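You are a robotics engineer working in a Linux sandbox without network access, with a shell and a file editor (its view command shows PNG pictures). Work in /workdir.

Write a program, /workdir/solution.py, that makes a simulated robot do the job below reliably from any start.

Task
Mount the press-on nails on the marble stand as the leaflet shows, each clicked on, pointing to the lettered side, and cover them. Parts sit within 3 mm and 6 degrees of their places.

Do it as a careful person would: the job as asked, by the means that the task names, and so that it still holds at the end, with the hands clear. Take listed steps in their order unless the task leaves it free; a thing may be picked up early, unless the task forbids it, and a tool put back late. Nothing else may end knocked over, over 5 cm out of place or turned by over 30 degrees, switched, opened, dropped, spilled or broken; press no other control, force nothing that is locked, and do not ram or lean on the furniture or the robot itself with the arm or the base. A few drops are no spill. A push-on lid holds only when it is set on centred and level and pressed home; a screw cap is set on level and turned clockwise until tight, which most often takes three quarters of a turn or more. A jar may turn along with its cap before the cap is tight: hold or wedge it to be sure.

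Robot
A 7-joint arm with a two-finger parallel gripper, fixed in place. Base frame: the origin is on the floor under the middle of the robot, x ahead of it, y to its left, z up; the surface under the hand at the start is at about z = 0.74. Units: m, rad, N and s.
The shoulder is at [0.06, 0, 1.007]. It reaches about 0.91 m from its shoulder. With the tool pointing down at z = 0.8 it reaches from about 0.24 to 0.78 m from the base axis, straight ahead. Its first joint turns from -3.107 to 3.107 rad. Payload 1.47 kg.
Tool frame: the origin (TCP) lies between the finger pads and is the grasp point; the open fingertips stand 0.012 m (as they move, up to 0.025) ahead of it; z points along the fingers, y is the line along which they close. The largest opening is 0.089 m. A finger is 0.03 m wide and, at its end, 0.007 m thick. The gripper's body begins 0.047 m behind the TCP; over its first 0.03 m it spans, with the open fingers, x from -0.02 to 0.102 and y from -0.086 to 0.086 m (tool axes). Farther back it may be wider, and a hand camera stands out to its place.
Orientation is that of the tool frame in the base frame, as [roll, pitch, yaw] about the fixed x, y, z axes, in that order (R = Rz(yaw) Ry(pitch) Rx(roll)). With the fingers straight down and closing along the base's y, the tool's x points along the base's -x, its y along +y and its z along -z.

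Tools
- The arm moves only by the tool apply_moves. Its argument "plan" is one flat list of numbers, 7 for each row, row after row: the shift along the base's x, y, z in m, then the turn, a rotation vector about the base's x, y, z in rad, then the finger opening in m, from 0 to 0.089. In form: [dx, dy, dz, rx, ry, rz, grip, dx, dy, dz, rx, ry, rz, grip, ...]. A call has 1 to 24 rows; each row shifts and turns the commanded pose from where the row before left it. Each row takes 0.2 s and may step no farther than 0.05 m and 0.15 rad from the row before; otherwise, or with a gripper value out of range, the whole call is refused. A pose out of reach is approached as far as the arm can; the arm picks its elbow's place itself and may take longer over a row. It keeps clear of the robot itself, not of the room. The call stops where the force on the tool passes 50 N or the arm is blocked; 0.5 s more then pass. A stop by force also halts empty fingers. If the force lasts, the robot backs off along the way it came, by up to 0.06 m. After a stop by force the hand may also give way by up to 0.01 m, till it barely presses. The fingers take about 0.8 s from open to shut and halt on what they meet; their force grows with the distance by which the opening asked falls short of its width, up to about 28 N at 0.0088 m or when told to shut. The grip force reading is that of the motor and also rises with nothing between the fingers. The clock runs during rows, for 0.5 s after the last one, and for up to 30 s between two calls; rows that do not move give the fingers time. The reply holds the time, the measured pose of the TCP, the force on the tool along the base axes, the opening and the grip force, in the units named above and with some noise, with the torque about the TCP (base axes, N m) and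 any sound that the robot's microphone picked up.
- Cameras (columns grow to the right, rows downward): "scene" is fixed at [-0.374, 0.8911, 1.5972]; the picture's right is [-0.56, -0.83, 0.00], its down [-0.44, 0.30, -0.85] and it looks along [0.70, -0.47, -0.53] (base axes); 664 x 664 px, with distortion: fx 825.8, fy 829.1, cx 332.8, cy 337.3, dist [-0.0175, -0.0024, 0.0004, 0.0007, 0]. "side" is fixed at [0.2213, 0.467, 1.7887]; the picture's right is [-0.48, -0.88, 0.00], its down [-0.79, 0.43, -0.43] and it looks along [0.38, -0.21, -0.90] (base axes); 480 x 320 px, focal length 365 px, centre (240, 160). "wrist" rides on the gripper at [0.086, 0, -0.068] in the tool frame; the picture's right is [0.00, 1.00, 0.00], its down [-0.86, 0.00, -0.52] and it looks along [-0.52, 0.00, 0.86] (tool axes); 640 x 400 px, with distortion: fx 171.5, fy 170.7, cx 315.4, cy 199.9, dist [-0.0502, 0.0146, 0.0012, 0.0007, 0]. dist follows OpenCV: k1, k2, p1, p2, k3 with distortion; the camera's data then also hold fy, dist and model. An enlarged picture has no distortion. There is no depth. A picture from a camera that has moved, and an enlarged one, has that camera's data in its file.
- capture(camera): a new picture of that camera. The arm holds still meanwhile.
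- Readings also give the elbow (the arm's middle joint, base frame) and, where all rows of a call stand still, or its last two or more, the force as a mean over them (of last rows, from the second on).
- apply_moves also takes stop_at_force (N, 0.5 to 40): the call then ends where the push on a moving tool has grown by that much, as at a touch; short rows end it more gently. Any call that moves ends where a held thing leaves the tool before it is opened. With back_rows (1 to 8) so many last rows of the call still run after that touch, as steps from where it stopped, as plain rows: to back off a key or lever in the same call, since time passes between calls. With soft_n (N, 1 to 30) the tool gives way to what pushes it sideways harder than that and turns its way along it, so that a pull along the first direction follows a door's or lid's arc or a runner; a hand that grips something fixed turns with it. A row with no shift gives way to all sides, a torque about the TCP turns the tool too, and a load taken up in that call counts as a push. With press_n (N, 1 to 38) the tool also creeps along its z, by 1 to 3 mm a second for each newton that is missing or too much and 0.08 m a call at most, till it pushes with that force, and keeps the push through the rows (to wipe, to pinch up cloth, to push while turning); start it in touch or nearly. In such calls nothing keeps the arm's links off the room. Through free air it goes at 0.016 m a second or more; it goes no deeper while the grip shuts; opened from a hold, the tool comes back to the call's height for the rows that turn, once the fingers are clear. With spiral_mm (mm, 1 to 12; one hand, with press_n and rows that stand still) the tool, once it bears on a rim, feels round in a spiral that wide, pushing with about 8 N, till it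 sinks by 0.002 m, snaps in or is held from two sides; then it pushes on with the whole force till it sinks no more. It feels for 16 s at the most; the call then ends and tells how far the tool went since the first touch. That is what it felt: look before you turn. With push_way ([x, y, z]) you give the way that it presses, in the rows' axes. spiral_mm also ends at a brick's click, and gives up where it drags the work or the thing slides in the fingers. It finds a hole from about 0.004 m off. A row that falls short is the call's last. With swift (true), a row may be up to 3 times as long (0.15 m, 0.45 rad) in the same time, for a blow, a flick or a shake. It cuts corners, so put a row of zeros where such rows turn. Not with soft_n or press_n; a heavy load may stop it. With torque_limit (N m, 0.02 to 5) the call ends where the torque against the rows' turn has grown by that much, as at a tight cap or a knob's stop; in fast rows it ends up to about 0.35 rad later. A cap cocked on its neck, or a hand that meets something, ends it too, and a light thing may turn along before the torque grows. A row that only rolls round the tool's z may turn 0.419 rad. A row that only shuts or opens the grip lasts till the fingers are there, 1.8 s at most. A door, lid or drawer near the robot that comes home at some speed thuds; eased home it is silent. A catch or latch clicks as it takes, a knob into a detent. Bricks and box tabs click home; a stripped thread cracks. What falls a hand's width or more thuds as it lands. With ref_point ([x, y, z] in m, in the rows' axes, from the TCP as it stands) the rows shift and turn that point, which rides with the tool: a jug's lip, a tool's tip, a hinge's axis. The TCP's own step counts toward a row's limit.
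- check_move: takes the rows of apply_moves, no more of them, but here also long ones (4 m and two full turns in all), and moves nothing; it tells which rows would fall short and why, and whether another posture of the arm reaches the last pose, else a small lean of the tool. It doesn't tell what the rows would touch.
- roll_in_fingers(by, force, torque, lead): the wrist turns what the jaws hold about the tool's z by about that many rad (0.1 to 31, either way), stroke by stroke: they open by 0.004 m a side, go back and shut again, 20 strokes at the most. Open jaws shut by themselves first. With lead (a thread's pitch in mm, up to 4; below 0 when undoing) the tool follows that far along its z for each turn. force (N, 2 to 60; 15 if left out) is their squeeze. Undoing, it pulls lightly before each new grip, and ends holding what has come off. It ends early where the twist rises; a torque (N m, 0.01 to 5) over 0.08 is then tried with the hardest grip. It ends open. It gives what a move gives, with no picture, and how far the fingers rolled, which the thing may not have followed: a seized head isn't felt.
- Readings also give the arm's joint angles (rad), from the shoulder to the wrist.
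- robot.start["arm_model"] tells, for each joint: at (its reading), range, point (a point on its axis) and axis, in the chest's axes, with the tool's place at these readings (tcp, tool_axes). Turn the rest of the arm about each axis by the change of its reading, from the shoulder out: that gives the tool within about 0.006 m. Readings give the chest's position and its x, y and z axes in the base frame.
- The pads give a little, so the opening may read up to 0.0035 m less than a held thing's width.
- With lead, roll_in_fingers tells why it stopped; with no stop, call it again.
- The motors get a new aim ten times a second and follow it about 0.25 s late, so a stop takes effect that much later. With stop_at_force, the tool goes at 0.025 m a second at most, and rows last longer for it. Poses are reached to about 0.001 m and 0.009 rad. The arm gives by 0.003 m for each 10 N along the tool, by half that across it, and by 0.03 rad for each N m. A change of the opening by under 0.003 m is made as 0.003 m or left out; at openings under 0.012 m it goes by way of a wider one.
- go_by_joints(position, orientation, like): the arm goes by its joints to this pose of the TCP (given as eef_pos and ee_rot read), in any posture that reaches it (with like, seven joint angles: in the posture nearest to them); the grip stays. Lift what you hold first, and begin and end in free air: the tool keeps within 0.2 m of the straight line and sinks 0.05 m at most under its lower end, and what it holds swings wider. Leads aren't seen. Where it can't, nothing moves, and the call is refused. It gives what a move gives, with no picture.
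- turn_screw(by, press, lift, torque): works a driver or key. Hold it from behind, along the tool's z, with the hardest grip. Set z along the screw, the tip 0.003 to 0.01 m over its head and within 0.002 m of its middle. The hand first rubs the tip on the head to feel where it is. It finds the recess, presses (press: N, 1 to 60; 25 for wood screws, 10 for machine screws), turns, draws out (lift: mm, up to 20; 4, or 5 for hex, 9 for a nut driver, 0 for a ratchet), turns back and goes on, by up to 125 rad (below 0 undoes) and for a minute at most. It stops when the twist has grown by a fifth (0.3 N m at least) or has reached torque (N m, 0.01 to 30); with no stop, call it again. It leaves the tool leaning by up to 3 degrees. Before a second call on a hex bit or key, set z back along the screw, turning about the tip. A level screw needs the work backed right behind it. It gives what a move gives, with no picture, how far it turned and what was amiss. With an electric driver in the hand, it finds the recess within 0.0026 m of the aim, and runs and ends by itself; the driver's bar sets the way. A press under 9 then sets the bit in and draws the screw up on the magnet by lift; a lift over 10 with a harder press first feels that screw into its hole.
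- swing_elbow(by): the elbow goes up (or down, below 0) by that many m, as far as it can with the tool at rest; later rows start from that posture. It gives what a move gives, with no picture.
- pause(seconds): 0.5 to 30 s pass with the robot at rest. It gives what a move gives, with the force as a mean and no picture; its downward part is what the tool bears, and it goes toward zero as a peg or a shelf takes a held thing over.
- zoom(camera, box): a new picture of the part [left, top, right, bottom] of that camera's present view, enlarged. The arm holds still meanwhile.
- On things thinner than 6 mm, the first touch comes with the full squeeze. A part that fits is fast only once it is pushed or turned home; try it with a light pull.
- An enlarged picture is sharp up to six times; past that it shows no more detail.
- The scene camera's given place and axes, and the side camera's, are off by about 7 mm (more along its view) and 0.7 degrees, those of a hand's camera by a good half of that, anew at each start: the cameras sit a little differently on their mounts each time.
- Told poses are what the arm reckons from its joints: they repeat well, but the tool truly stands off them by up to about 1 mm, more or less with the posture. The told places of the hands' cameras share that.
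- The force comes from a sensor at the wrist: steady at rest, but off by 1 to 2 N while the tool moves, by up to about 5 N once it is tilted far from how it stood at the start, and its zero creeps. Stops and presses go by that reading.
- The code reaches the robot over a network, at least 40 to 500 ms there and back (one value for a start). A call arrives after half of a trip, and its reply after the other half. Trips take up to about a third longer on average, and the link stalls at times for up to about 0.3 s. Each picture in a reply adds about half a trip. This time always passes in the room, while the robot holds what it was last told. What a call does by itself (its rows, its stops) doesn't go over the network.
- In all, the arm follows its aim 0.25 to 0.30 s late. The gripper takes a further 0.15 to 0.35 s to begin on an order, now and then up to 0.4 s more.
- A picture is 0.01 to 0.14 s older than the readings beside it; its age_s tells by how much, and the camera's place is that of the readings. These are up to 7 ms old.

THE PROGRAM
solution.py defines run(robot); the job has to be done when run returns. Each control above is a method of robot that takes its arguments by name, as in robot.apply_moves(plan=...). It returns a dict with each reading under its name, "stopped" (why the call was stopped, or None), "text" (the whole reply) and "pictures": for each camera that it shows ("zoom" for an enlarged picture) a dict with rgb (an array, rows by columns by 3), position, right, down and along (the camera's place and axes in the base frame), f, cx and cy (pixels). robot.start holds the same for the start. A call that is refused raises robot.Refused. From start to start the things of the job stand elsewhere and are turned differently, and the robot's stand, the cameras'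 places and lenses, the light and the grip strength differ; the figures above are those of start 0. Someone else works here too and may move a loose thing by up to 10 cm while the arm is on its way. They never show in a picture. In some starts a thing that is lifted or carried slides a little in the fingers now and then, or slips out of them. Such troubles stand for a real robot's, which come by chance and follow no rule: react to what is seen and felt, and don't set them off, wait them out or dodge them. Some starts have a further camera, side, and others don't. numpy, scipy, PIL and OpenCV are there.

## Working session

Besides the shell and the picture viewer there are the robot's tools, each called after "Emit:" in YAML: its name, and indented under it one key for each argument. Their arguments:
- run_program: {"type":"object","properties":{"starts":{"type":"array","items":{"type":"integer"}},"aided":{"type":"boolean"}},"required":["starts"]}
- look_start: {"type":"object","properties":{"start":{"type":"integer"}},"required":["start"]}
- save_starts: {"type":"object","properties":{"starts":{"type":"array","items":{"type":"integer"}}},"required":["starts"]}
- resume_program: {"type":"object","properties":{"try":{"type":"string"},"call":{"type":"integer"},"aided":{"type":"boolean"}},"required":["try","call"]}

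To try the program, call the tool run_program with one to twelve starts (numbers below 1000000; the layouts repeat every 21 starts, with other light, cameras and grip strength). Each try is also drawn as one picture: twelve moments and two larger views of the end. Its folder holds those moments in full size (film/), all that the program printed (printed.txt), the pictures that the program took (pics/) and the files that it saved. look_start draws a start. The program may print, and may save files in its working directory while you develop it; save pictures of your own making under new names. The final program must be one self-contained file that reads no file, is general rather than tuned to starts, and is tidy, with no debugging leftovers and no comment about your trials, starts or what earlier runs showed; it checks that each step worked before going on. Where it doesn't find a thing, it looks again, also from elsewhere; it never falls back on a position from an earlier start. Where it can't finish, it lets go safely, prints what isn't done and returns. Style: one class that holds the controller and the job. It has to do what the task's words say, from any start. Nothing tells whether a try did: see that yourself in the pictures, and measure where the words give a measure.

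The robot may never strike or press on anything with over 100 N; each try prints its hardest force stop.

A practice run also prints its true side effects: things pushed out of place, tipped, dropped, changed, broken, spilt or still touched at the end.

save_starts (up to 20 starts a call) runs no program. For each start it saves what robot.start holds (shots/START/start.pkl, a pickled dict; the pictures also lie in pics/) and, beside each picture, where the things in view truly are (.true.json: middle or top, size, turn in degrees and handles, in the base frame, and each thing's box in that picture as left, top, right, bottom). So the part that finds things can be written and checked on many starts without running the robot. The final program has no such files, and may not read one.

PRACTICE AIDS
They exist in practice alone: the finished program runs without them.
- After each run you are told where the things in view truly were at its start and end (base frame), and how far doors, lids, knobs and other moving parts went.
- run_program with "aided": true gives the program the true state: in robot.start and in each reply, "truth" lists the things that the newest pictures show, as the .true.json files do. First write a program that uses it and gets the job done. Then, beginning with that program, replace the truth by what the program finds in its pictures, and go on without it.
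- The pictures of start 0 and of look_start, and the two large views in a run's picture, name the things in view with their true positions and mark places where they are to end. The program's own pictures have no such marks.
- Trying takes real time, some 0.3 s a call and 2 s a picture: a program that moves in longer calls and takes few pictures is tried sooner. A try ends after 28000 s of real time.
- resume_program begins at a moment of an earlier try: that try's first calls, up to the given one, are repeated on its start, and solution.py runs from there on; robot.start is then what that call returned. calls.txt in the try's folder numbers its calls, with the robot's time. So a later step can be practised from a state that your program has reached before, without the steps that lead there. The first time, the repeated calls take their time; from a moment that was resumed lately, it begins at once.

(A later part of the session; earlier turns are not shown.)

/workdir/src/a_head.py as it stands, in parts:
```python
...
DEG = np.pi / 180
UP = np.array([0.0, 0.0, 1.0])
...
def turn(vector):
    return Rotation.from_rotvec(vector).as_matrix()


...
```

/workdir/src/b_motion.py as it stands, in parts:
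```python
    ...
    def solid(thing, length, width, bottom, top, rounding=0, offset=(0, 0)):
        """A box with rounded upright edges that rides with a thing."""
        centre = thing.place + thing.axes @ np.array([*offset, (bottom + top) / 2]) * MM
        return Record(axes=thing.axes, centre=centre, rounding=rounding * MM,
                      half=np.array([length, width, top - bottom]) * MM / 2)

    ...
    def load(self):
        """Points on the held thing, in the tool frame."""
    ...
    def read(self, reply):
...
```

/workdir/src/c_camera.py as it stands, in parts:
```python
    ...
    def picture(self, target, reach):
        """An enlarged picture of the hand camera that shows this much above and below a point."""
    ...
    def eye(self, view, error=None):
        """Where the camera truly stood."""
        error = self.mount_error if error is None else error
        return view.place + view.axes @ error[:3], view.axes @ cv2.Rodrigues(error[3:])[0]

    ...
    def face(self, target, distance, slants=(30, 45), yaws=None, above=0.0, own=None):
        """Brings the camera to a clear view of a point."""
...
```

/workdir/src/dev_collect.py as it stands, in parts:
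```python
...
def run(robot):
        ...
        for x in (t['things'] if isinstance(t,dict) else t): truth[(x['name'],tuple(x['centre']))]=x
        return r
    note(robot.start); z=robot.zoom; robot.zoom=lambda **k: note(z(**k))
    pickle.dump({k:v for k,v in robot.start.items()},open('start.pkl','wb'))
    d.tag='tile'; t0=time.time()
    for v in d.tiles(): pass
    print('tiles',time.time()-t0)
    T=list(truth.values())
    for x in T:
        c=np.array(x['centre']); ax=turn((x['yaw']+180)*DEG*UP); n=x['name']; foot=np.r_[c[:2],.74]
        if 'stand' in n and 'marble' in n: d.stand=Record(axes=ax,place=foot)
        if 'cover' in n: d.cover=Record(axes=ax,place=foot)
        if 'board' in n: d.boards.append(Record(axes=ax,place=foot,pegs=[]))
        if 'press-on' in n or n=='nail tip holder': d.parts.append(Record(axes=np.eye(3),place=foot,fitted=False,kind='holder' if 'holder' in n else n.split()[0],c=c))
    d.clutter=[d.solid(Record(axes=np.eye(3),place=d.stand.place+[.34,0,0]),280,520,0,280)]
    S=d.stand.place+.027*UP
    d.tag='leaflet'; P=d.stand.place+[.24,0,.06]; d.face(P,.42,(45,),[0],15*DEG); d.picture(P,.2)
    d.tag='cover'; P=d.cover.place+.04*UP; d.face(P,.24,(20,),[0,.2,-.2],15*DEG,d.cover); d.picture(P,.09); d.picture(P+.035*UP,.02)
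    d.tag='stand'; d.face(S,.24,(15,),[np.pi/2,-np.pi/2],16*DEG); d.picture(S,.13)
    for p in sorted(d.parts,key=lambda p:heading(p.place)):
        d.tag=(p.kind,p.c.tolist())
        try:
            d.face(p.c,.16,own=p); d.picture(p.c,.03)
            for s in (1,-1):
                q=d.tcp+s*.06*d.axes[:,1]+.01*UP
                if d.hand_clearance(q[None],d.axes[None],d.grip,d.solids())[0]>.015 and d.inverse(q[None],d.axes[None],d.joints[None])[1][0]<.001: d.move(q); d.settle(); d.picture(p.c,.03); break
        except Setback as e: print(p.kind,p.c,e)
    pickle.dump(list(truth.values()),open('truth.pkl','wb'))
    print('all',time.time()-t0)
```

View /workdir/m.png

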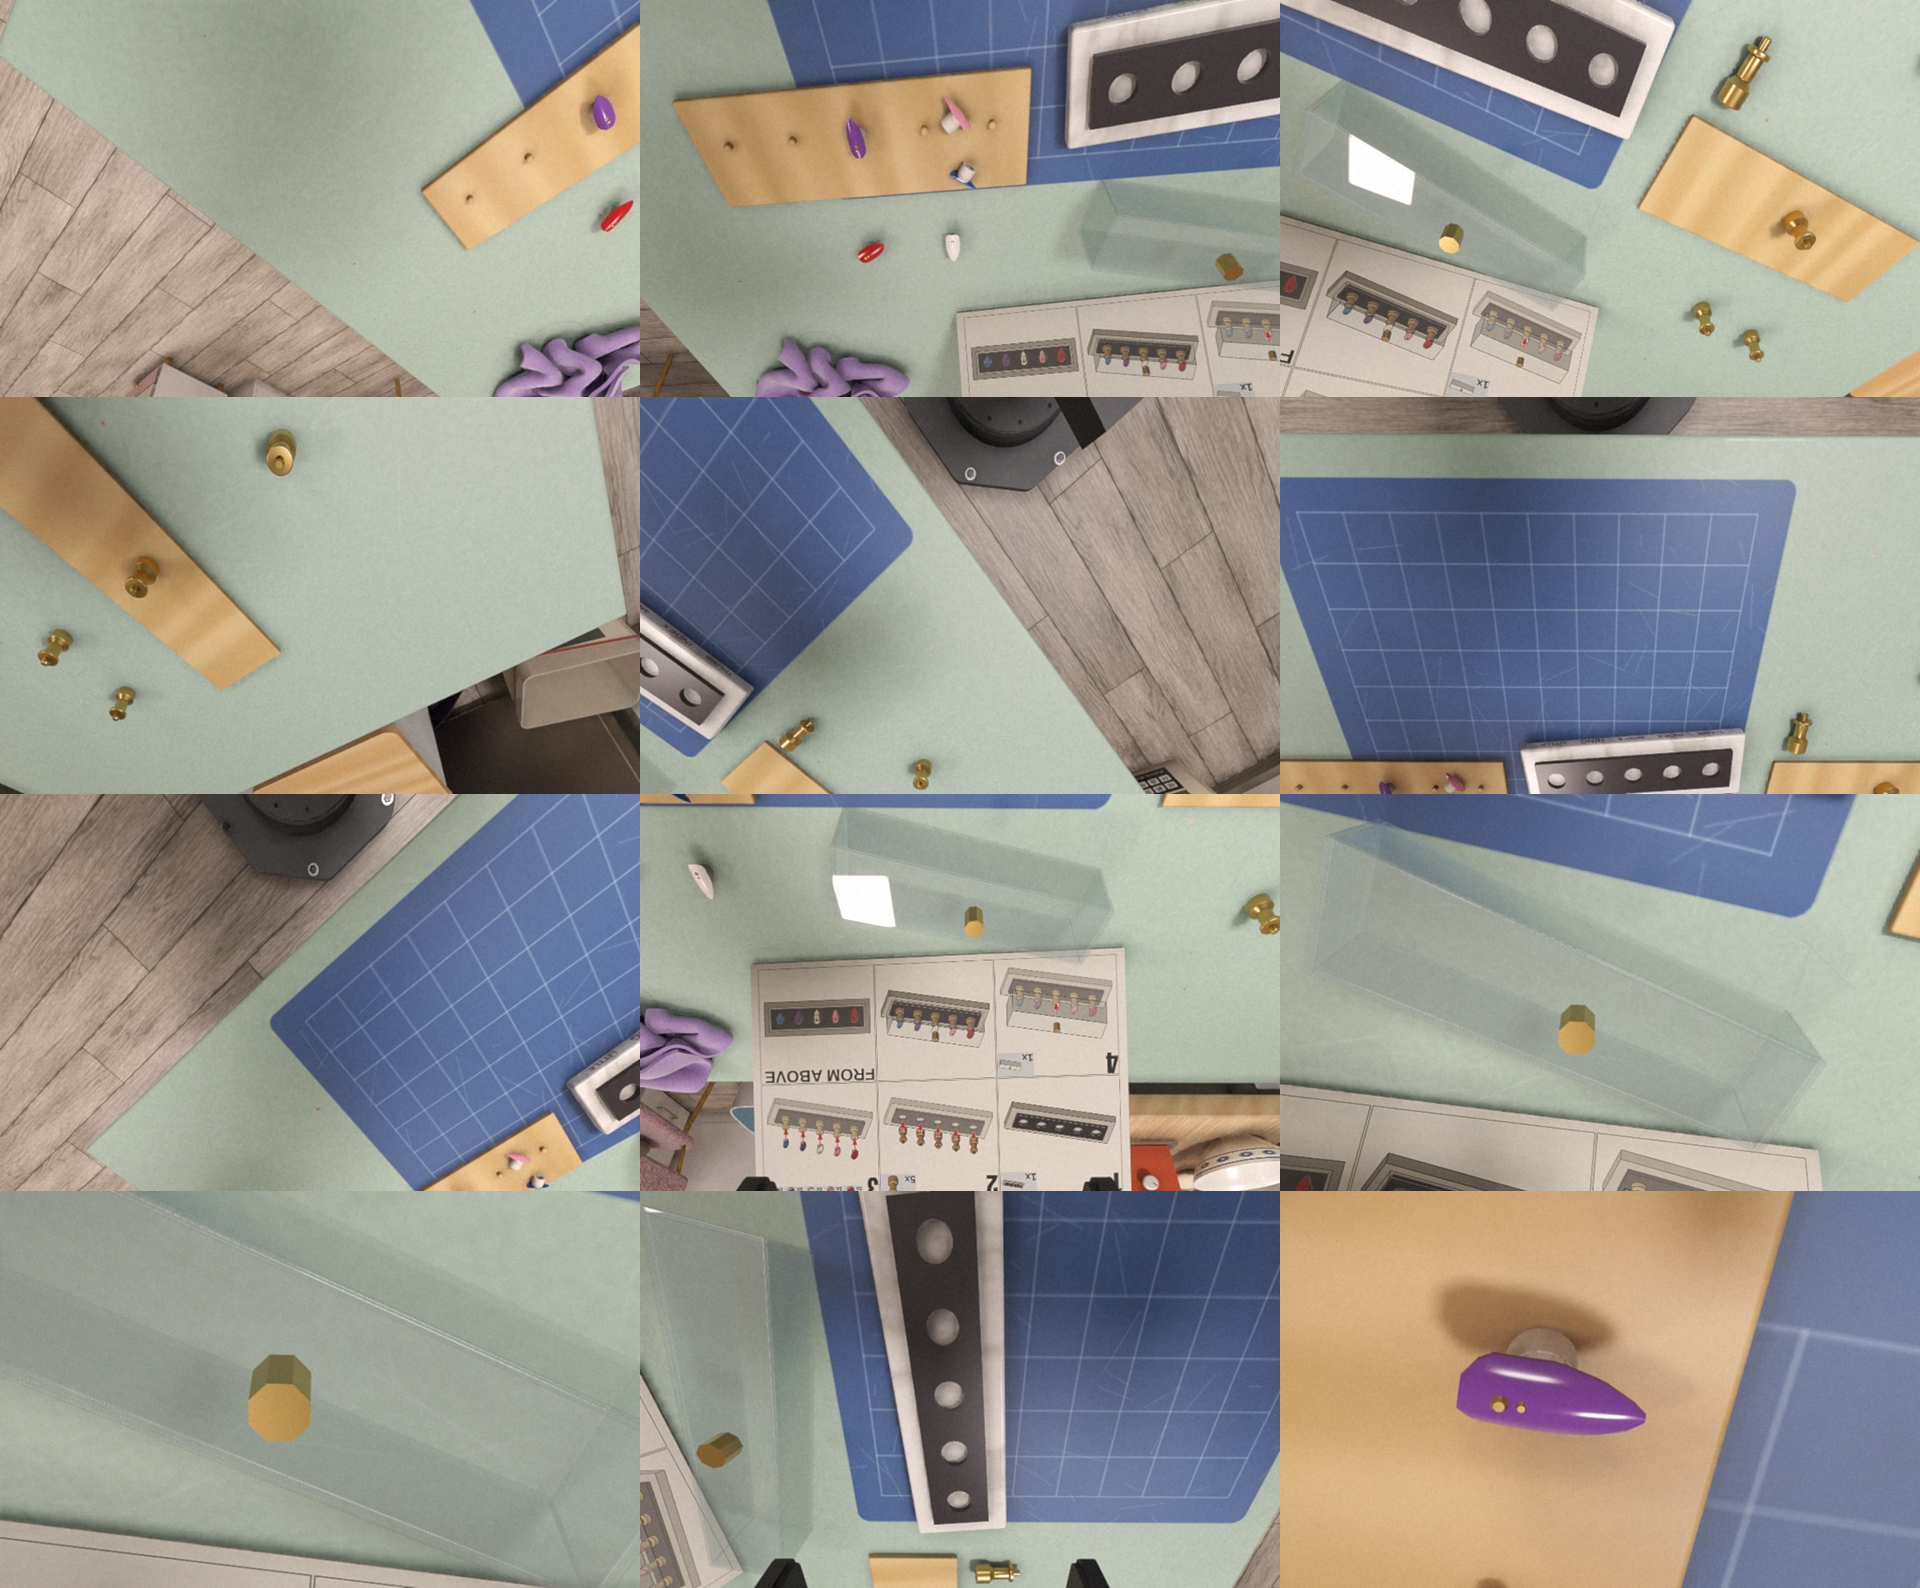

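```bash
cd /workdir && sed -i "s/x\['yaw'\]+180/x.get('yaw',0)+180/; s/d.face(p.c,.16,own=p)/d.face(p.c,.16,(30,45,58),own=p)/" src/dev_collect.py && python - <<'E'
s=open('src/dev_collect.py').read()
s=s.replace("    d.clutter=[d.solid(Record(axes=np.eye(3),place=d.stand.place+[.34,0,0]),280,520,0,280)]\n","""    for x in T:
        if 'leaflet' in x['name'] or 'instruction' in x['name']: d.clutter=[d.solid(Record(axes=turn(x['yaw']*DEG*UP),place=np.r_[x['centre'][:2],.74]),420,193,0,265)]
    assert d.clutter,[x['name'] for x in T]
    pickle.dump(list(truth.values()),open('truth.pkl','wb'))
""")
s=s.replace("    d.tag='leaflet'; P=d.stand.place+[.24,0,.06]; d.face(P,.42,(45,),[0],15*DEG); d.picture(P,.2)\n","    d.tag='leaflet'; P=d.clutter[0].centre+[-.03,0,-.04]; d.face(P,.42,(45,55),[0,.2,-.2],20*DEG); d.picture(P,.2)\n")
open('src/dev_collect.py','w').write(s)
import pickle
for x in pickle.load(open('runs/011_start8/truth.pkl','rb')): print(x)
E
cat src/a_head.py src/b_motion.py src/c_camera.py src/dev_collect.py > solution.py
```

```text
{'name': 'marble nail stand', 'centre': [0.611, 0.047, 0.753], 'size': [0.25, 0.08, 0.027], 'yaw': -85.0, 'tilt': 0, 'foot_top_z': [0.74, 0.767]}
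{'name': 'nail tip holder', 'centre': [0.778, 0.35, 0.763], 'size': [0.02, 0.02, 0.046], 'yaw': 48.0, 'tilt': 0, 'foot_top_z': [0.74, 0.786]}
{'name': 'nail tip holder', 'centre': [0.791, 0.434, 0.763], 'size': [0.02, 0.02, 0.046], 'yaw': -126.0, 'tilt': 0, 'foot_top_z': [0.74, 0.786]}
{'name': 'nail tip holder', 'centre': [0.64, 0.355, 0.771], 'size': [0.02, 0.02, 0.046], 'yaw': -90.0, 'tilt': 0, 'foot_top_z': [0.748, 0.794]}
{'name': 'nail tip holder', 'centre': [0.563, 0.233, 0.749], 'size': [0.02, 0.02, 0.046], 'yaw': -91.0, 'tilt': 92, 'foot_top_z': [0.735, 0.764]}
{'name': 'nail tip holder', 'centre': [0.489, 0.358, 0.763], 'size': [0.02, 0.02, 0.046], 'yaw': -116.0, 'tilt': 0, 'foot_top_z': [0.74, 0.786]}
{'name': 'clear dust cover', 'centre': [0.749, 0.068, 0.782], 'size': [0.228, 0.056, 0.084], 'yaw': -103.0, 'tilt': 0, 'foot_top_z': [0.74, 0.824]}
{'name': 'red press-on nail', 'centre': [0.751, -0.26, 0.748], 'size': [0.016, 0.033, 0.017], 'yaw': -149.0, 'tilt': 0, 'foot_top_z': [0.74, 0.757]}
{'name': 'pink press-on nail', 'centre': [0.631, -0.167, 0.754], 'size': [0.013, 0.03, 0.017], 'yaw': -13.0, 'tilt': 89, 'foot_top_z': [0.747, 0.761]}
{'name': 'white press-on nail', 'centre': [0.753, -0.177, 0.748], 'size': [0.014, 0.032, 0.017], 'yaw': 88.0, 'tilt': 0, 'foot_top_z': [0.74, 0.757]}
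{'name': 'purple press-on nail', 'centre': [0.638, -0.245, 0.756], 'size': [0.013, 0.03, 0.017], 'yaw': -90.0, 'tilt': 0, 'foot_top_z': [0.748, 0.765]}
{'name': 'blue press-on nail', 'centre': [0.679, -0.158, 0.754], 'size': [0.012, 0.026, 0.017], 'yaw': -52.0, 'tilt': 94, 'foot_top_z': [0.747, 0.761]}
{'name': 'nail tip board', 'centre': [0.65, -0.245, 0.747], 'size': [0.28, 0.09, 0.015], 'yaw': -90.0, 'tilt': 0, 'foot_top_z': [0.74, 0.755]}
{'name': 'nail display leaflet', 'centre': [0.937, 0.033, 0.873], 'size': [0.42, 0.193, 0.265], 'yaw': -87.0, 'tilt': 0, 'foot_top_z': [0.74, 1.005]}
{'name': 'tip holder board', 'centre': [0.65, 0.355, 0.744], 'size': [0.28, 0.09, 0.008], 'yaw': -90.0, 'tilt': 0, 'foot_top_z': [0.74, 0.748]}
{'name': 'purple towel', 'centre': [0.991, -0.39, 0.763], 'corners': [[0.975, -0.262, 0.753], [0.88, -0.407, 0.749], [1.063, -0.506, 0.746], [1.096, -0.49, 0.758]], 'top_z': 0.822, 'own_corners': [[0.995, -0.309, 0.743], [0.88, -0.407, 0.749], [1.091, -0.449, 0.743], [0.959, -0.316, 0.788]], 'lies_open': 0.27}
```

Emit:
run_program:
  starts: [0,1,2,3,4,5,6,7,9,10,11,12]
  aided: true

```text
start 0: the program ran to its end; ended at 136 s after 113 calls; force stops 0; side effects: none; picture: runs/012_start0/film.png
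truly, at the start (base frame, m): marble nail stand middle [0.512, 0.156, 0.753], turned -86.0 degrees; nail tip holder middle [0.464, 0.522, 0.749], turned 89.0 degrees; nail tip holder middle [0.477, 0.578, 0.763], turned 12.0 degrees; nail tip holder middle [0.54, 0.455, 0.771], turned -90.0 degrees; nail tip holder middle [0.596, 0.674, 0.763], turned -117.0 degrees; nail tip holder middle [0.471, 0.437, 0.749], turned -94.0 degrees; clear dust cover middle [0.628, 0.17, 0.782], turned -95.0 degrees; red press-on nail middle [0.583, -0.226, 0.756], turned -26.0 degrees; pink press-on nail middle [0.587, -0.152, 0.754], turned -87.0 degrees; white press-on nail middle [0.716, -0.173, 0.748], turned -109.0 degrees; purple press-on nail middle [0.538, -0.145, 0.756], turned -90.0 degrees; blue press-on nail middle [0.428, -0.076, 0.746], turned 125.0 degrees; nail tip board middle [0.55, -0.145, 0.747], turned -90.0 degrees
truly, at the end (base frame, m): marble nail stand middle [0.512, 0.156, 0.753], turned -86.0 degrees; nail tip holder middle [0.464, 0.522, 0.749], turned 89.0 degrees; nail tip holder middle [0.477, 0.578, 0.763], turned 12.0 degrees; nail tip holder middle [0.54, 0.455, 0.771], turned -90.0 degrees; nail tip holder middle [0.596, 0.674, 0.763], turned -117.0 degrees; nail tip holder middle [0.471, 0.437, 0.749], turned -94.0 degrees; clear dust cover middle [0.628, 0.17, 0.782], turned -95.0 degrees; red press-on nail middle [0.583, -0.226, 0.756], turned -26.0 degrees; pink press-on nail middle [0.587, -0.152, 0.754], turned -87.0 degrees; white press-on nail middle [0.716, -0.173, 0.748], turned -109.0 degrees; purple press-on nail middle [0.538, -0.145, 0.756], turned -90.0 degrees; blue press-on nail middle [0.428, -0.076, 0.746], turned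 125.0 degrees; tip holder board middle [0.55, 0.455, 0.744], turned -90.0 degrees
tiles 29.108810901641846
all 114.58999752998352

start 1: the program ran to its end; ended at 124 s after 118 calls; force stops 0; side effects: none; picture: runs/012_start1/film.png
truly, at the start (base frame, m): marble nail stand middle [0.552, 0.1, 0.753], turned -89.0 degrees; nail tip holder middle [0.46, 0.28, 0.763], turned 23.0 degrees; nail tip holder middle [0.483, 0.502, 0.749], turned -91.0 degrees; nail tip holder middle [0.553, 0.385, 0.771], turned -94.0 degrees; nail tip holder middle [0.732, 0.351, 0.763], turned -154.0 degrees; nail tip holder middle [0.477, 0.375, 0.749], turned -83.0 degrees; clear dust cover middle [0.64, 0.105, 0.782], turned -90.0 degrees; red press-on nail middle [0.599, -0.331, 0.756], turned -73.0 degrees; pink press-on nail middle [0.441, 0.094, 0.748], turned 116.0 degrees; white press-on nail middle [0.608, -0.277, 0.756], turned 176.0 degrees; purple press-on nail middle [0.554, -0.215, 0.756], turned -91.0 degrees; blue press-on nail middle [0.585, -0.176, 0.754], turned 13.0 degrees; tip holder board middle [0.563, 0.384, 0.744], turned -94.0 degrees
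truly, at the end (base frame, m): marble nail stand middle [0.552, 0.1, 0.753], turned -89.0 degrees; nail tip holder middle [0.46, 0.28, 0.763], turned 23.0 degrees; nail tip holder middle [0.483, 0.502, 0.749], turned -91.0 degrees; nail tip holder middle [0.553, 0.385, 0.771], turned -94.0 degrees; nail tip holder middle [0.732, 0.351, 0.763], turned -154.0 degrees; nail tip holder middle [0.477, 0.375, 0.749], turned -83.0 degrees; clear dust cover middle [0.64, 0.105, 0.782], turned -90.0 degrees; red press-on nail middle [0.599, -0.331, 0.756], turned -73.0 degrees; pink press-on nail middle [0.441, 0.094, 0.748], turned 116.0 degrees; white press-on nail middle [0.608, -0.277, 0.756], turned 176.0 degrees; purple press-on nail middle [0.554, -0.215, 0.756], turned -91.0 degrees; blue press-on nail middle [0.585, -0.176, 0.754], turned 13.0 degrees; tip holder board middle [0.563, 0.384, 0.744], turned -94.0 degrees
truly, parts that move: noodle press thickness dial turns from 0 (shut) to 100 (open) degrees: 0 at the start, 0 to 0 on the way, 0 at the end
tiles 26.531978845596313
all 109.63404250144958

start 2: the program ran to its end; ended at 156 s after 113 calls; force stops 0; side effects: none; picture: runs/012_start2/film.png
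truly, at the start (base frame, m): marble nail stand middle [0.535, -0.011, 0.753], turned -86.0 degrees; nail tip holder middle [0.543, 0.24, 0.771], turned 101.0 degrees; nail tip holder middle [0.653, 0.208, 0.763], turned 3.0 degrees; nail tip holder middle [0.519, 0.283, 0.771], turned -90.0 degrees; nail tip holder middle [0.745, 0.258, 0.763], turned 96.0 degrees; nail tip holder middle [0.62, 0.435, 0.763], turned -67.0 degrees; clear dust cover middle [0.642, -0.001, 0.782], turned -92.0 degrees; red press-on nail middle [0.767, -0.256, 0.748], turned 135.0 degrees; pink press-on nail middle [0.454, -0.118, 0.748], turned -8.0 degrees; white press-on nail middle [0.576, -0.413, 0.756], turned -144.0 degrees; purple press-on nail middle [0.545, -0.295, 0.756], turned -92.0 degrees; blue press-on nail middle [0.533, -0.227, 0.754], turned -140.0 degrees; tip holder board middle [0.529, 0.283, 0.744], turned -90.0 degrees; nail display leaflet middle [0.813, 0.002, 0.873], turned -82.0 degrees
truly, at the end (base frame, m): marble nail stand middle [0.535, -0.011, 0.753], turned -86.0 degrees; nail tip holder middle [0.543, 0.24, 0.771], turned 101.0 degrees; nail tip holder middle [0.653, 0.208, 0.763], turned 3.0 degrees; nail tip holder middle [0.519, 0.283, 0.771], turned -90.0 degrees; nail tip holder middle [0.745, 0.258, 0.763], turned 96.0 degrees; nail tip holder middle [0.62, 0.435, 0.763], turned -67.0 degrees; clear dust cover middle [0.642, -0.001, 0.782], turned -92.0 degrees; red press-on nail middle [0.767, -0.256, 0.748], turned 135.0 degrees; pink press-on nail middle [0.454, -0.118, 0.748], turned -8.0 degrees; white press-on nail middle [0.576, -0.413, 0.756], turned -144.0 degrees; purple press-on nail middle [0.545, -0.295, 0.756], turned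 -92.0 degrees; blue press-on nail middle [0.533, -0.227, 0.754], turned -140.0 degrees; tip holder board middle [0.529, 0.283, 0.744], turned -90.0 degrees
truly, parts that move: noodle press thickness dial turns from 0 (shut) to 100 (open) degrees: 0 at the start, 0 to 0 on the way, 0 at the end
tiles 32.56244206428528
all 125.13853144645691

start 3: the program ran to its end; ended at 121 s after 114 calls; force stops 0; side effects: none; picture: runs/012_start3/film.png
truly, at the start (base frame, m): marble nail stand middle [0.517, 0.16, 0.753], turned -100.0 degrees; nail tip holder middle [0.481, 0.571, 0.749], turned 86.0 degrees; nail tip holder middle [0.592, 0.589, 0.771], turned 154.0 degrees; nail tip holder middle [0.563, 0.484, 0.771], turned -84.0 degrees; nail tip holder middle [0.761, 0.409, 0.763], turned -118.0 degrees; nail tip holder middle [0.411, 0.475, 0.763], turned -38.0 degrees; clear dust cover middle [0.656, 0.149, 0.782], turned -104.0 degrees; red press-on nail middle [0.589, -0.226, 0.756], turned 17.0 degrees; pink press-on nail middle [0.61, -0.009, 0.746], turned 56.0 degrees; white press-on nail middle [0.65, -0.362, 0.748], turned 54.0 degrees; purple press-on nail middle [0.538, -0.145, 0.756], turned -90.0 degrees; blue press-on nail middle [0.416, 0.014, 0.746], turned 0.0 degrees; nail tip board middle [0.55, -0.145, 0.747], turned -90.0 degrees
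truly, at the end (base frame, m): marble nail stand middle [0.517, 0.16, 0.753], turned -100.0 degrees; nail tip holder middle [0.481, 0.571, 0.749], turned 86.0 degrees; nail tip holder middle [0.592, 0.589, 0.771], turned 154.0 degrees; nail tip holder middle [0.563, 0.484, 0.771], turned -84.0 degrees; nail tip holder middle [0.761, 0.409, 0.763], turned -118.0 degrees; nail tip holder middle [0.411, 0.475, 0.763], turned -38.0 degrees; clear dust cover middle [0.656, 0.149, 0.782], turned -104.0 degrees; red press-on nail middle [0.589, -0.226, 0.756], turned 17.0 degrees; pink press-on nail middle [0.61, -0.009, 0.746], turned 56.0 degrees; white press-on nail middle [0.65, -0.362, 0.748], turned 54.0 degrees; purple press-on nail middle [0.538, -0.145, 0.756], turned -90.0 degrees; blue press-on nail middle [0.416, 0.014, 0.746], turned 0.0 degrees; tip holder board middle [0.573, 0.485, 0.744], turned -84.0 degrees
truly, parts that move: noodle press thickness dial turns from 0 (shut) to 100 (open) degrees: 0 at the start, 0 to 0 on the way, 0 at the end
tiles 26.796635627746582
all 105.61802101135254

start 4: the program ran to its end; ended at 79 s after 75 calls; force stops 0; side effects: none; picture: runs/012_start4/film.png
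truly, at the start (base frame, m): marble nail stand middle [0.593, 0.047, 0.753], turned -92.0 degrees; nail tip holder middle [0.622, 0.287, 0.771], turned 62.0 degrees; nail tip holder middle [0.448, 0.338, 0.763], turned 121.0 degrees; nail tip holder middle [0.585, 0.387, 0.771], turned -89.0 degrees; nail tip holder middle [0.698, 0.238, 0.763], turned -168.0 degrees; nail tip holder middle [0.779, 0.431, 0.763], turned 124.0 degrees; clear dust cover middle [0.708, 0.062, 0.782], turned -84.0 degrees; red press-on nail middle [0.741, -0.183, 0.748], turned 33.0 degrees; pink press-on nail middle [0.377, -0.142, 0.748], turned 150.0 degrees; white press-on nail middle [0.689, -0.344, 0.748], turned 142.0 degrees; purple press-on nail middle [0.586, -0.244, 0.756], turned -90.0 degrees; blue press-on nail middle [0.509, -0.029, 0.746], turned -34.0 degrees; tip holder board middle [0.595, 0.387, 0.744], turned -89.0 degrees
truly, at the end (base frame, m): marble nail stand middle [0.593, 0.047, 0.753], turned -92.0 degrees; nail tip holder middle [0.622, 0.287, 0.771], turned 62.0 degrees; nail tip holder middle [0.448, 0.338, 0.763], turned 121.0 degrees; nail tip holder middle [0.585, 0.387, 0.771], turned -89.0 degrees; nail tip holder middle [0.698, 0.238, 0.763], turned -168.0 degrees; nail tip holder middle [0.779, 0.431, 0.763], turned 124.0 degrees; clear dust cover middle [0.708, 0.062, 0.782], turned -84.0 degrees; red press-on nail middle [0.741, -0.183, 0.748], turned 33.0 degrees; pink press-on nail middle [0.377, -0.142, 0.748], turned 150.0 degrees; white press-on nail middle [0.689, -0.344, 0.748], turned 142.0 degrees; purple press-on nail middle [0.586, -0.244, 0.756], turned -90.0 degrees; nail display leaflet middle [0.883, 0.017, 0.873], turned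 -90.0 degrees; nail tip board middle [0.598, -0.244, 0.747], turned -90.0 degrees; purple towel middle [0.941, -0.39, 0.763], its own corners [[0.945, -0.309, 0.743], [0.83, -0.407, 0.749], [1.041, -0.449, 0.743], [0.909, -0.316, 0.788]], 27% lying open
tiles 26.421388864517212
blue [ 0.509 -0.029  0.746] no clear route was found
holder [0.698 0.238 0.763] no clear route was found
holder [0.622 0.287 0.771] no clear route was found
holder [0.779 0.431 0.763] no clear route was found
holder [0.585 0.387 0.771] no clear route was found
holder [0.448 0.338 0.763] no clear route was found
all 69.74467754364014

start 5: the program ran to its end; ended at 119 s after 110 calls; force stops 0; side effects: none; picture: runs/012_start5/film.png
truly, at the start (base frame, m): marble nail stand middle [0.532, 0.048, 0.753], turned -89.0 degrees; nail tip holder middle [0.692, 0.312, 0.763], turned -61.0 degrees; nail tip holder middle [0.365, 0.298, 0.763], turned -172.0 degrees; nail tip holder middle [0.54, 0.355, 0.771], turned -90.0 degrees; nail tip holder middle [0.452, 0.37, 0.763], turned 173.0 degrees; nail tip holder middle [0.678, 0.453, 0.763], turned -114.0 degrees; clear dust cover middle [0.65, 0.056, 0.782], turned -90.0 degrees; red press-on nail middle [0.745, -0.234, 0.748], turned 156.0 degrees; pink press-on nail middle [0.418, -0.085, 0.748], turned 179.0 degrees; white press-on nail middle [0.631, -0.177, 0.748], turned 146.0 degrees; purple press-on nail middle [0.538, -0.245, 0.756], turned -90.0 degrees; blue press-on nail middle [0.58, -0.164, 0.754], turned 110.0 degrees; nail tip board middle [0.55, -0.245, 0.747], turned -90.0 degrees
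truly, at the end (base frame, m): marble nail stand middle [0.532, 0.048, 0.753], turned -89.0 degrees; nail tip holder middle [0.692, 0.312, 0.763], turned -61.0 degrees; nail tip holder middle [0.365, 0.298, 0.763], turned -172.0 degrees; nail tip holder middle [0.54, 0.355, 0.771], turned -90.0 degrees; nail tip holder middle [0.452, 0.37, 0.763], turned 173.0 degrees; nail tip holder middle [0.678, 0.453, 0.763], turned -114.0 degrees; clear dust cover middle [0.65, 0.056, 0.782], turned -90.0 degrees; red press-on nail middle [0.745, -0.234, 0.748], turned 156.0 degrees; pink press-on nail middle [0.418, -0.085, 0.748], turned 179.0 degrees; white press-on nail middle [0.631, -0.177, 0.748], turned 146.0 degrees; purple press-on nail middle [0.538, -0.245, 0.756], turned -90.0 degrees; blue press-on nail middle [0.58, -0.164, 0.754], turned 110.0 degrees; tip holder board middle [0.55, 0.355, 0.744], turned -90.0 degrees
truly, parts that move: noodle press thickness dial turns from 0 (shut) to 100 (open) degrees: 0 at the start, 0 to 0 on the way, 0 at the end
tiles 30.089872121810913
holder [0.692 0.312 0.763] no clear route was found
all 104.31676363945007

start 6: the program ran to its end; ended at 133 s after 116 calls; force stops 0; side effects: none; picture: runs/012_start6/film.png
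truly, at the start (base frame, m): marble nail stand middle [0.598, -0.001, 0.753], turned -91.0 degrees; nail tip holder middle [0.632, 0.393, 0.771], turned -155.0 degrees; nail tip holder middle [0.596, 0.258, 0.771], turned 2.0 degrees; nail tip holder middle [0.588, 0.305, 0.771], turned -92.0 degrees; nail tip holder middle [0.704, 0.227, 0.763], turned -109.0 degrees; nail tip holder middle [0.52, 0.142, 0.75], turned -31.0 degrees; clear dust cover middle [0.688, 0.02, 0.782], turned -88.0 degrees; red press-on nail middle [0.687, -0.316, 0.748], turned 125.0 degrees; pink press-on nail middle [0.478, -0.282, 0.748], turned 16.0 degrees; white press-on nail middle [0.641, -0.396, 0.756], turned -119.0 degrees; purple press-on nail middle [0.588, -0.295, 0.756], turned -90.0 degrees; blue press-on nail middle [0.642, -0.262, 0.755], turned -71.0 degrees; nail tip board middle [0.6, -0.295, 0.747], turned -90.0 degrees
truly, at the end (base frame, m): marble nail stand middle [0.598, -0.001, 0.753], turned -91.0 degrees; nail tip holder middle [0.632, 0.393, 0.771], turned -155.0 degrees; nail tip holder middle [0.596, 0.258, 0.771], turned 2.0 degrees; nail tip holder middle [0.588, 0.305, 0.771], turned -92.0 degrees; nail tip holder middle [0.704, 0.227, 0.763], turned -109.0 degrees; nail tip holder middle [0.52, 0.142, 0.75], turned -31.0 degrees; clear dust cover middle [0.688, 0.02, 0.782], turned -88.0 degrees; red press-on nail middle [0.687, -0.316, 0.748], turned 125.0 degrees; pink press-on nail middle [0.478, -0.282, 0.748], turned 16.0 degrees; white press-on nail middle [0.641, -0.396, 0.756], turned -119.0 degrees; purple press-on nail middle [0.588, -0.295, 0.756], turned -90.0 degrees; tip holder board middle [0.598, 0.305, 0.744], turned -92.0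 degrees
truly, parts that move: noodle press thickness dial turns from 0 (shut) to 100 (open) degrees: 0 at the start, 0 to 0 on the way, 0 at the end
tiles 28.88135600090027
all 114.9562656879425

start 7: the program ran to its end; ended at 129 s after 115 calls; force stops 0; side effects: none; picture: runs/012_start7/film.png
truly, at the start (base frame, m): marble nail stand middle [0.538, 0.142, 0.753], turned -96.0 degrees; nail tip holder middle [0.552, 0.556, 0.771], turned 85.0 degrees; nail tip holder middle [0.786, 0.409, 0.763], turned -114.0 degrees; nail tip holder middle [0.527, 0.478, 0.771], turned -82.0 degrees; nail tip holder middle [0.65, 0.363, 0.763], turned 42.0 degrees; nail tip holder middle [0.454, 0.474, 0.749], turned -81.0 degrees; clear dust cover middle [0.648, 0.176, 0.782], turned -93.0 degrees; red press-on nail middle [0.64, -0.221, 0.748], turned 2.0 degrees; pink press-on nail middle [0.58, -0.056, 0.754], turned -134.0 degrees; white press-on nail middle [0.634, -0.328, 0.748], turned -44.0 degrees; purple press-on nail middle [0.538, -0.145, 0.756], turned -90.0 degrees; blue press-on nail middle [0.623, -0.188, 0.746], turned -112.0 degrees; tip holder board middle [0.537, 0.479, 0.744], turned -82.0 degrees
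truly, at the end (base frame, m): marble nail stand middle [0.538, 0.142, 0.753], turned -96.0 degrees; nail tip holder middle [0.552, 0.556, 0.771], turned 85.0 degrees; nail tip holder middle [0.786, 0.409, 0.763], turned -114.0 degrees; nail tip holder middle [0.527, 0.478, 0.771], turned -82.0 degrees; nail tip holder middle [0.65, 0.363, 0.763], turned 42.0 degrees; nail tip holder middle [0.454, 0.474, 0.749], turned -81.0 degrees; clear dust cover middle [0.648, 0.176, 0.782], turned -93.0 degrees; red press-on nail middle [0.64, -0.221, 0.748], turned 2.0 degrees; pink press-on nail middle [0.58, -0.056, 0.754], turned -134.0 degrees; white press-on nail middle [0.634, -0.328, 0.748], turned -44.0 degrees; purple press-on nail middle [0.538, -0.145, 0.756], turned -90.0 degrees; blue press-on nail middle [0.623, -0.188, 0.746], turned -112.0 degrees; tip holder board middle [0.537, 0.479, 0.744], turned -82.0 degrees
truly, parts that move: noodle press thickness dial turns from 0 (shut) to 100 (open) degrees: 0 at the start, 0 to 0 on the way, 0 at the end
tiles 29.33008646965027
all 110.08602547645569

start 9: the program ran to its end; ended at 122 s after 119 calls; force stops 0; side effects: none; picture: runs/012_start9/film.png
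truly, at the start (base frame, m): marble nail stand middle [0.54, -0.095, 0.753], turned -90.0 degrees; nail tip holder middle [0.63, 0.416, 0.763], turned 97.0 degrees; nail tip holder middle [0.543, 0.465, 0.763], turned 126.0 degrees; nail tip holder middle [0.526, 0.197, 0.771], turned -84.0 degrees; nail tip holder middle [0.724, 0.19, 0.763], turned 170.0 degrees; nail tip holder middle [0.589, 0.113, 0.771], turned -29.0 degrees; clear dust cover middle [0.629, -0.086, 0.782], turned -90.0 degrees; red press-on nail middle [0.693, -0.564, 0.748], turned -178.0 degrees; pink press-on nail middle [0.447, -0.043, 0.748], turned -72.0 degrees; white press-on nail middle [0.695, -0.387, 0.748], turned 119.0 degrees; purple press-on nail middle [0.538, -0.395, 0.756], turned -90.0 degrees; blue press-on nail middle [0.473, -0.368, 0.746], turned 100.0 degrees; nail tip board middle [0.55, -0.395, 0.747], turned -90.0 degrees; nail display leaflet middle [0.803, -0.113, 0.873], turned -96.0 degrees
truly, at the end (base frame, m): marble nail stand middle [0.54, -0.095, 0.753], turned -90.0 degrees; nail tip holder middle [0.63, 0.416, 0.763], turned 97.0 degrees; nail tip holder middle [0.543, 0.465, 0.763], turned 126.0 degrees; nail tip holder middle [0.526, 0.197, 0.771], turned -84.0 degrees; nail tip holder middle [0.724, 0.19, 0.763], turned 170.0 degrees; nail tip holder middle [0.589, 0.113, 0.771], turned -29.0 degrees; clear dust cover middle [0.629, -0.086, 0.782], turned -90.0 degrees; red press-on nail middle [0.693, -0.564, 0.748], turned -178.0 degrees; pink press-on nail middle [0.447, -0.043, 0.748], turned -72.0 degrees; white press-on nail middle [0.695, -0.387, 0.748], turned 119.0 degrees; tip holder board middle [0.536, 0.198, 0.744], turned -84.0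 degrees
tiles 26.763139486312866
all 106.45247721672058

start 10: the program ran to its end; ended at 149 s after 119 calls; force stops 0; side effects: none; picture: runs/012_start10/film.png
truly, at the start (base frame, m): marble nail stand middle [0.538, 0.166, 0.753], turned -84.0 degrees; nail tip holder middle [0.57, 0.502, 0.771], turned 84.0 degrees; nail tip holder middle [0.65, 0.351, 0.763], turned 28.0 degrees; nail tip holder middle [0.537, 0.454, 0.771], turned -87.0 degrees; nail tip holder middle [0.636, 0.423, 0.763], turned -169.0 degrees; nail tip holder middle [0.522, 0.41, 0.771], turned -167.0 degrees; clear dust cover middle [0.65, 0.157, 0.782], turned -93.0 degrees; red press-on nail middle [0.676, -0.144, 0.748], turned 13.0 degrees; pink press-on nail middle [0.441, -0.175, 0.748], turned -43.0 degrees; white press-on nail middle [0.74, -0.335, 0.748], turned -138.0 degrees; purple press-on nail middle [0.555, -0.139, 0.756], turned -90.0 degrees; blue press-on nail middle [0.465, -0.145, 0.746], turned 144.0 degrees; nail tip board middle [0.567, -0.139, 0.747], turned -90.0 degrees
truly, at the end (base frame, m): marble nail stand middle [0.538, 0.166, 0.753], turned -84.0 degrees; nail tip holder middle [0.57, 0.502, 0.771], turned 84.0 degrees; nail tip holder middle [0.65, 0.351, 0.763], turned 28.0 degrees; nail tip holder middle [0.537, 0.454, 0.771], turned -87.0 degrees; nail tip holder middle [0.636, 0.423, 0.763], turned -169.0 degrees; nail tip holder middle [0.522, 0.41, 0.771], turned -167.0 degrees; clear dust cover middle [0.65, 0.157, 0.782], turned -93.0 degrees; red press-on nail middle [0.676, -0.144, 0.748], turned 13.0 degrees; pink press-on nail middle [0.441, -0.175, 0.748], turned -43.0 degrees; white press-on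 nail middle [0.695, -0.277, 0.748], turned -143.0 degrees; purple press-on nail middle [0.555, -0.139, 0.756], turned -90.0 degrees; blue press-on nail middle [0.465, -0.145, 0.746], turned 144.0 degrees; tip holder board middle [0.547, 0.454, 0.744], turned -87.0 degrees
tiles 28.89715600013733
all 124.03882718086243

start 11: the program ran to its end; ended at 114 s after 117 calls; force stops 0; side effects: none; picture: runs/012_start11/film.png
truly, at the start (base frame, m): marble nail stand middle [0.527, 0.055, 0.753], turned -84.0 degrees; nail tip holder middle [0.748, 0.484, 0.763], turned 82.0 degrees; nail tip holder middle [0.449, 0.359, 0.763], turned -137.0 degrees; nail tip holder middle [0.575, 0.34, 0.771], turned -87.0 degrees; nail tip holder middle [0.734, 0.274, 0.763], turned 99.0 degrees; nail tip holder middle [0.585, 0.565, 0.763], turned -79.0 degrees; clear dust cover middle [0.629, 0.067, 0.782], turned -89.0 degrees; red press-on nail middle [0.67, -0.376, 0.748], turned -102.0 degrees; pink press-on nail middle [0.579, -0.087, 0.748], turned 81.0 degrees; white press-on nail middle [0.622, -0.308, 0.748], turned 170.0 degrees; purple press-on nail middle [0.538, -0.245, 0.756], turned -90.0 degrees; blue press-on nail middle [0.616, -0.249, 0.746], turned -159.0 degrees; tip holder board middle [0.585, 0.341, 0.744], turned -87.0 degrees
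truly, at the end (base frame, m): marble nail stand middle [0.527, 0.055, 0.753], turned -84.0 degrees; nail tip holder middle [0.748, 0.484, 0.763], turned 82.0 degrees; nail tip holder middle [0.449, 0.359, 0.763], turned -137.0 degrees; nail tip holder middle [0.575, 0.34, 0.771], turned -87.0 degrees; nail tip holder middle [0.734, 0.274, 0.763], turned 99.0 degrees; nail tip holder middle [0.585, 0.565, 0.763], turned -79.0 degrees; clear dust cover middle [0.629, 0.067, 0.782], turned -89.0 degrees; red press-on nail middle [0.67, -0.376, 0.748], turned -102.0 degrees; pink press-on nail middle [0.579, -0.087, 0.748], turned 81.0 degrees; white press-on nail middle [0.622, -0.308, 0.748], turned 170.0 degrees; purple press-on nail middle [0.538, -0.245, 0.756], turned -90.0 degrees; blue press-on nail middle [0.616, -0.249, 0.746], turned -159.0 degrees; tip holder board middle [0.585, 0.341, 0.744], turned -87.0 degrees
truly, parts that move: noodle press thickness dial turns from 0 (shut) to 100 (open) degrees: 0 at the start, 0 to 0 on the way, 0 at the end
tiles 26.964112997055054
all 104.2725043296814

start 12: the program ran to its end; ended at 148 s after 116 calls; force stops 0; side effects: none; picture: runs/012_start12/film.png
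truly, at the start (base frame, m): marble nail stand middle [0.545, 0.068, 0.753], turned -85.0 degrees; nail tip holder middle [0.529, 0.426, 0.771], turned 59.0 degrees; nail tip holder middle [0.723, 0.306, 0.763], turned 126.0 degrees; nail tip holder middle [0.54, 0.355, 0.771], turned -90.0 degrees; nail tip holder middle [0.65, 0.33, 0.763], turned -31.0 degrees; nail tip holder middle [0.665, 0.504, 0.763], turned -44.0 degrees; clear dust cover middle [0.64, 0.055, 0.782], turned -90.0 degrees; red press-on nail middle [0.702, -0.326, 0.748], turned -59.0 degrees; pink press-on nail middle [0.633, -0.184, 0.748], turned 98.0 degrees; white press-on nail middle [0.661, -0.403, 0.748], turned -178.0 degrees; purple press-on nail middle [0.538, -0.245, 0.756], turned -90.0 degrees; blue press-on nail middle [0.559, -0.149, 0.754], turned -81.0 degrees; nail tip board middle [0.55, -0.245, 0.747], turned -90.0 degrees
truly, at the end (base frame, m): marble nail stand middle [0.545, 0.068, 0.753], turned -85.0 degrees; nail tip holder middle [0.529, 0.426, 0.771], turned 59.0 degrees; nail tip holder middle [0.723, 0.306, 0.763], turned 126.0 degrees; nail tip holder middle [0.54, 0.355, 0.771], turned -90.0 degrees; nail tip holder middle [0.65, 0.33, 0.763], turned -31.0 degrees; nail tip holder middle [0.665, 0.504, 0.763], turned -44.0 degrees; clear dust cover middle [0.64, 0.055, 0.782], turned -90.0 degrees; red press-on nail middle [0.702, -0.326, 0.748], turned -59.0 degrees; pink press-on nail middle [0.633, -0.184, 0.748], turned 98.0 degrees; white press-on nail middle [0.661, -0.403, 0.748], turned -178.0 degrees; purple press-on nail middle [0.538, -0.245, 0.756], turned -90.0 degrees; blue press-on nail middle [0.559, -0.149, 0.754], turned -81.0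 degrees; tip holder board middle [0.55, 0.355, 0.744], turned -90.0 degrees
tiles 30.0101637840271
all 123.09790515899658
```

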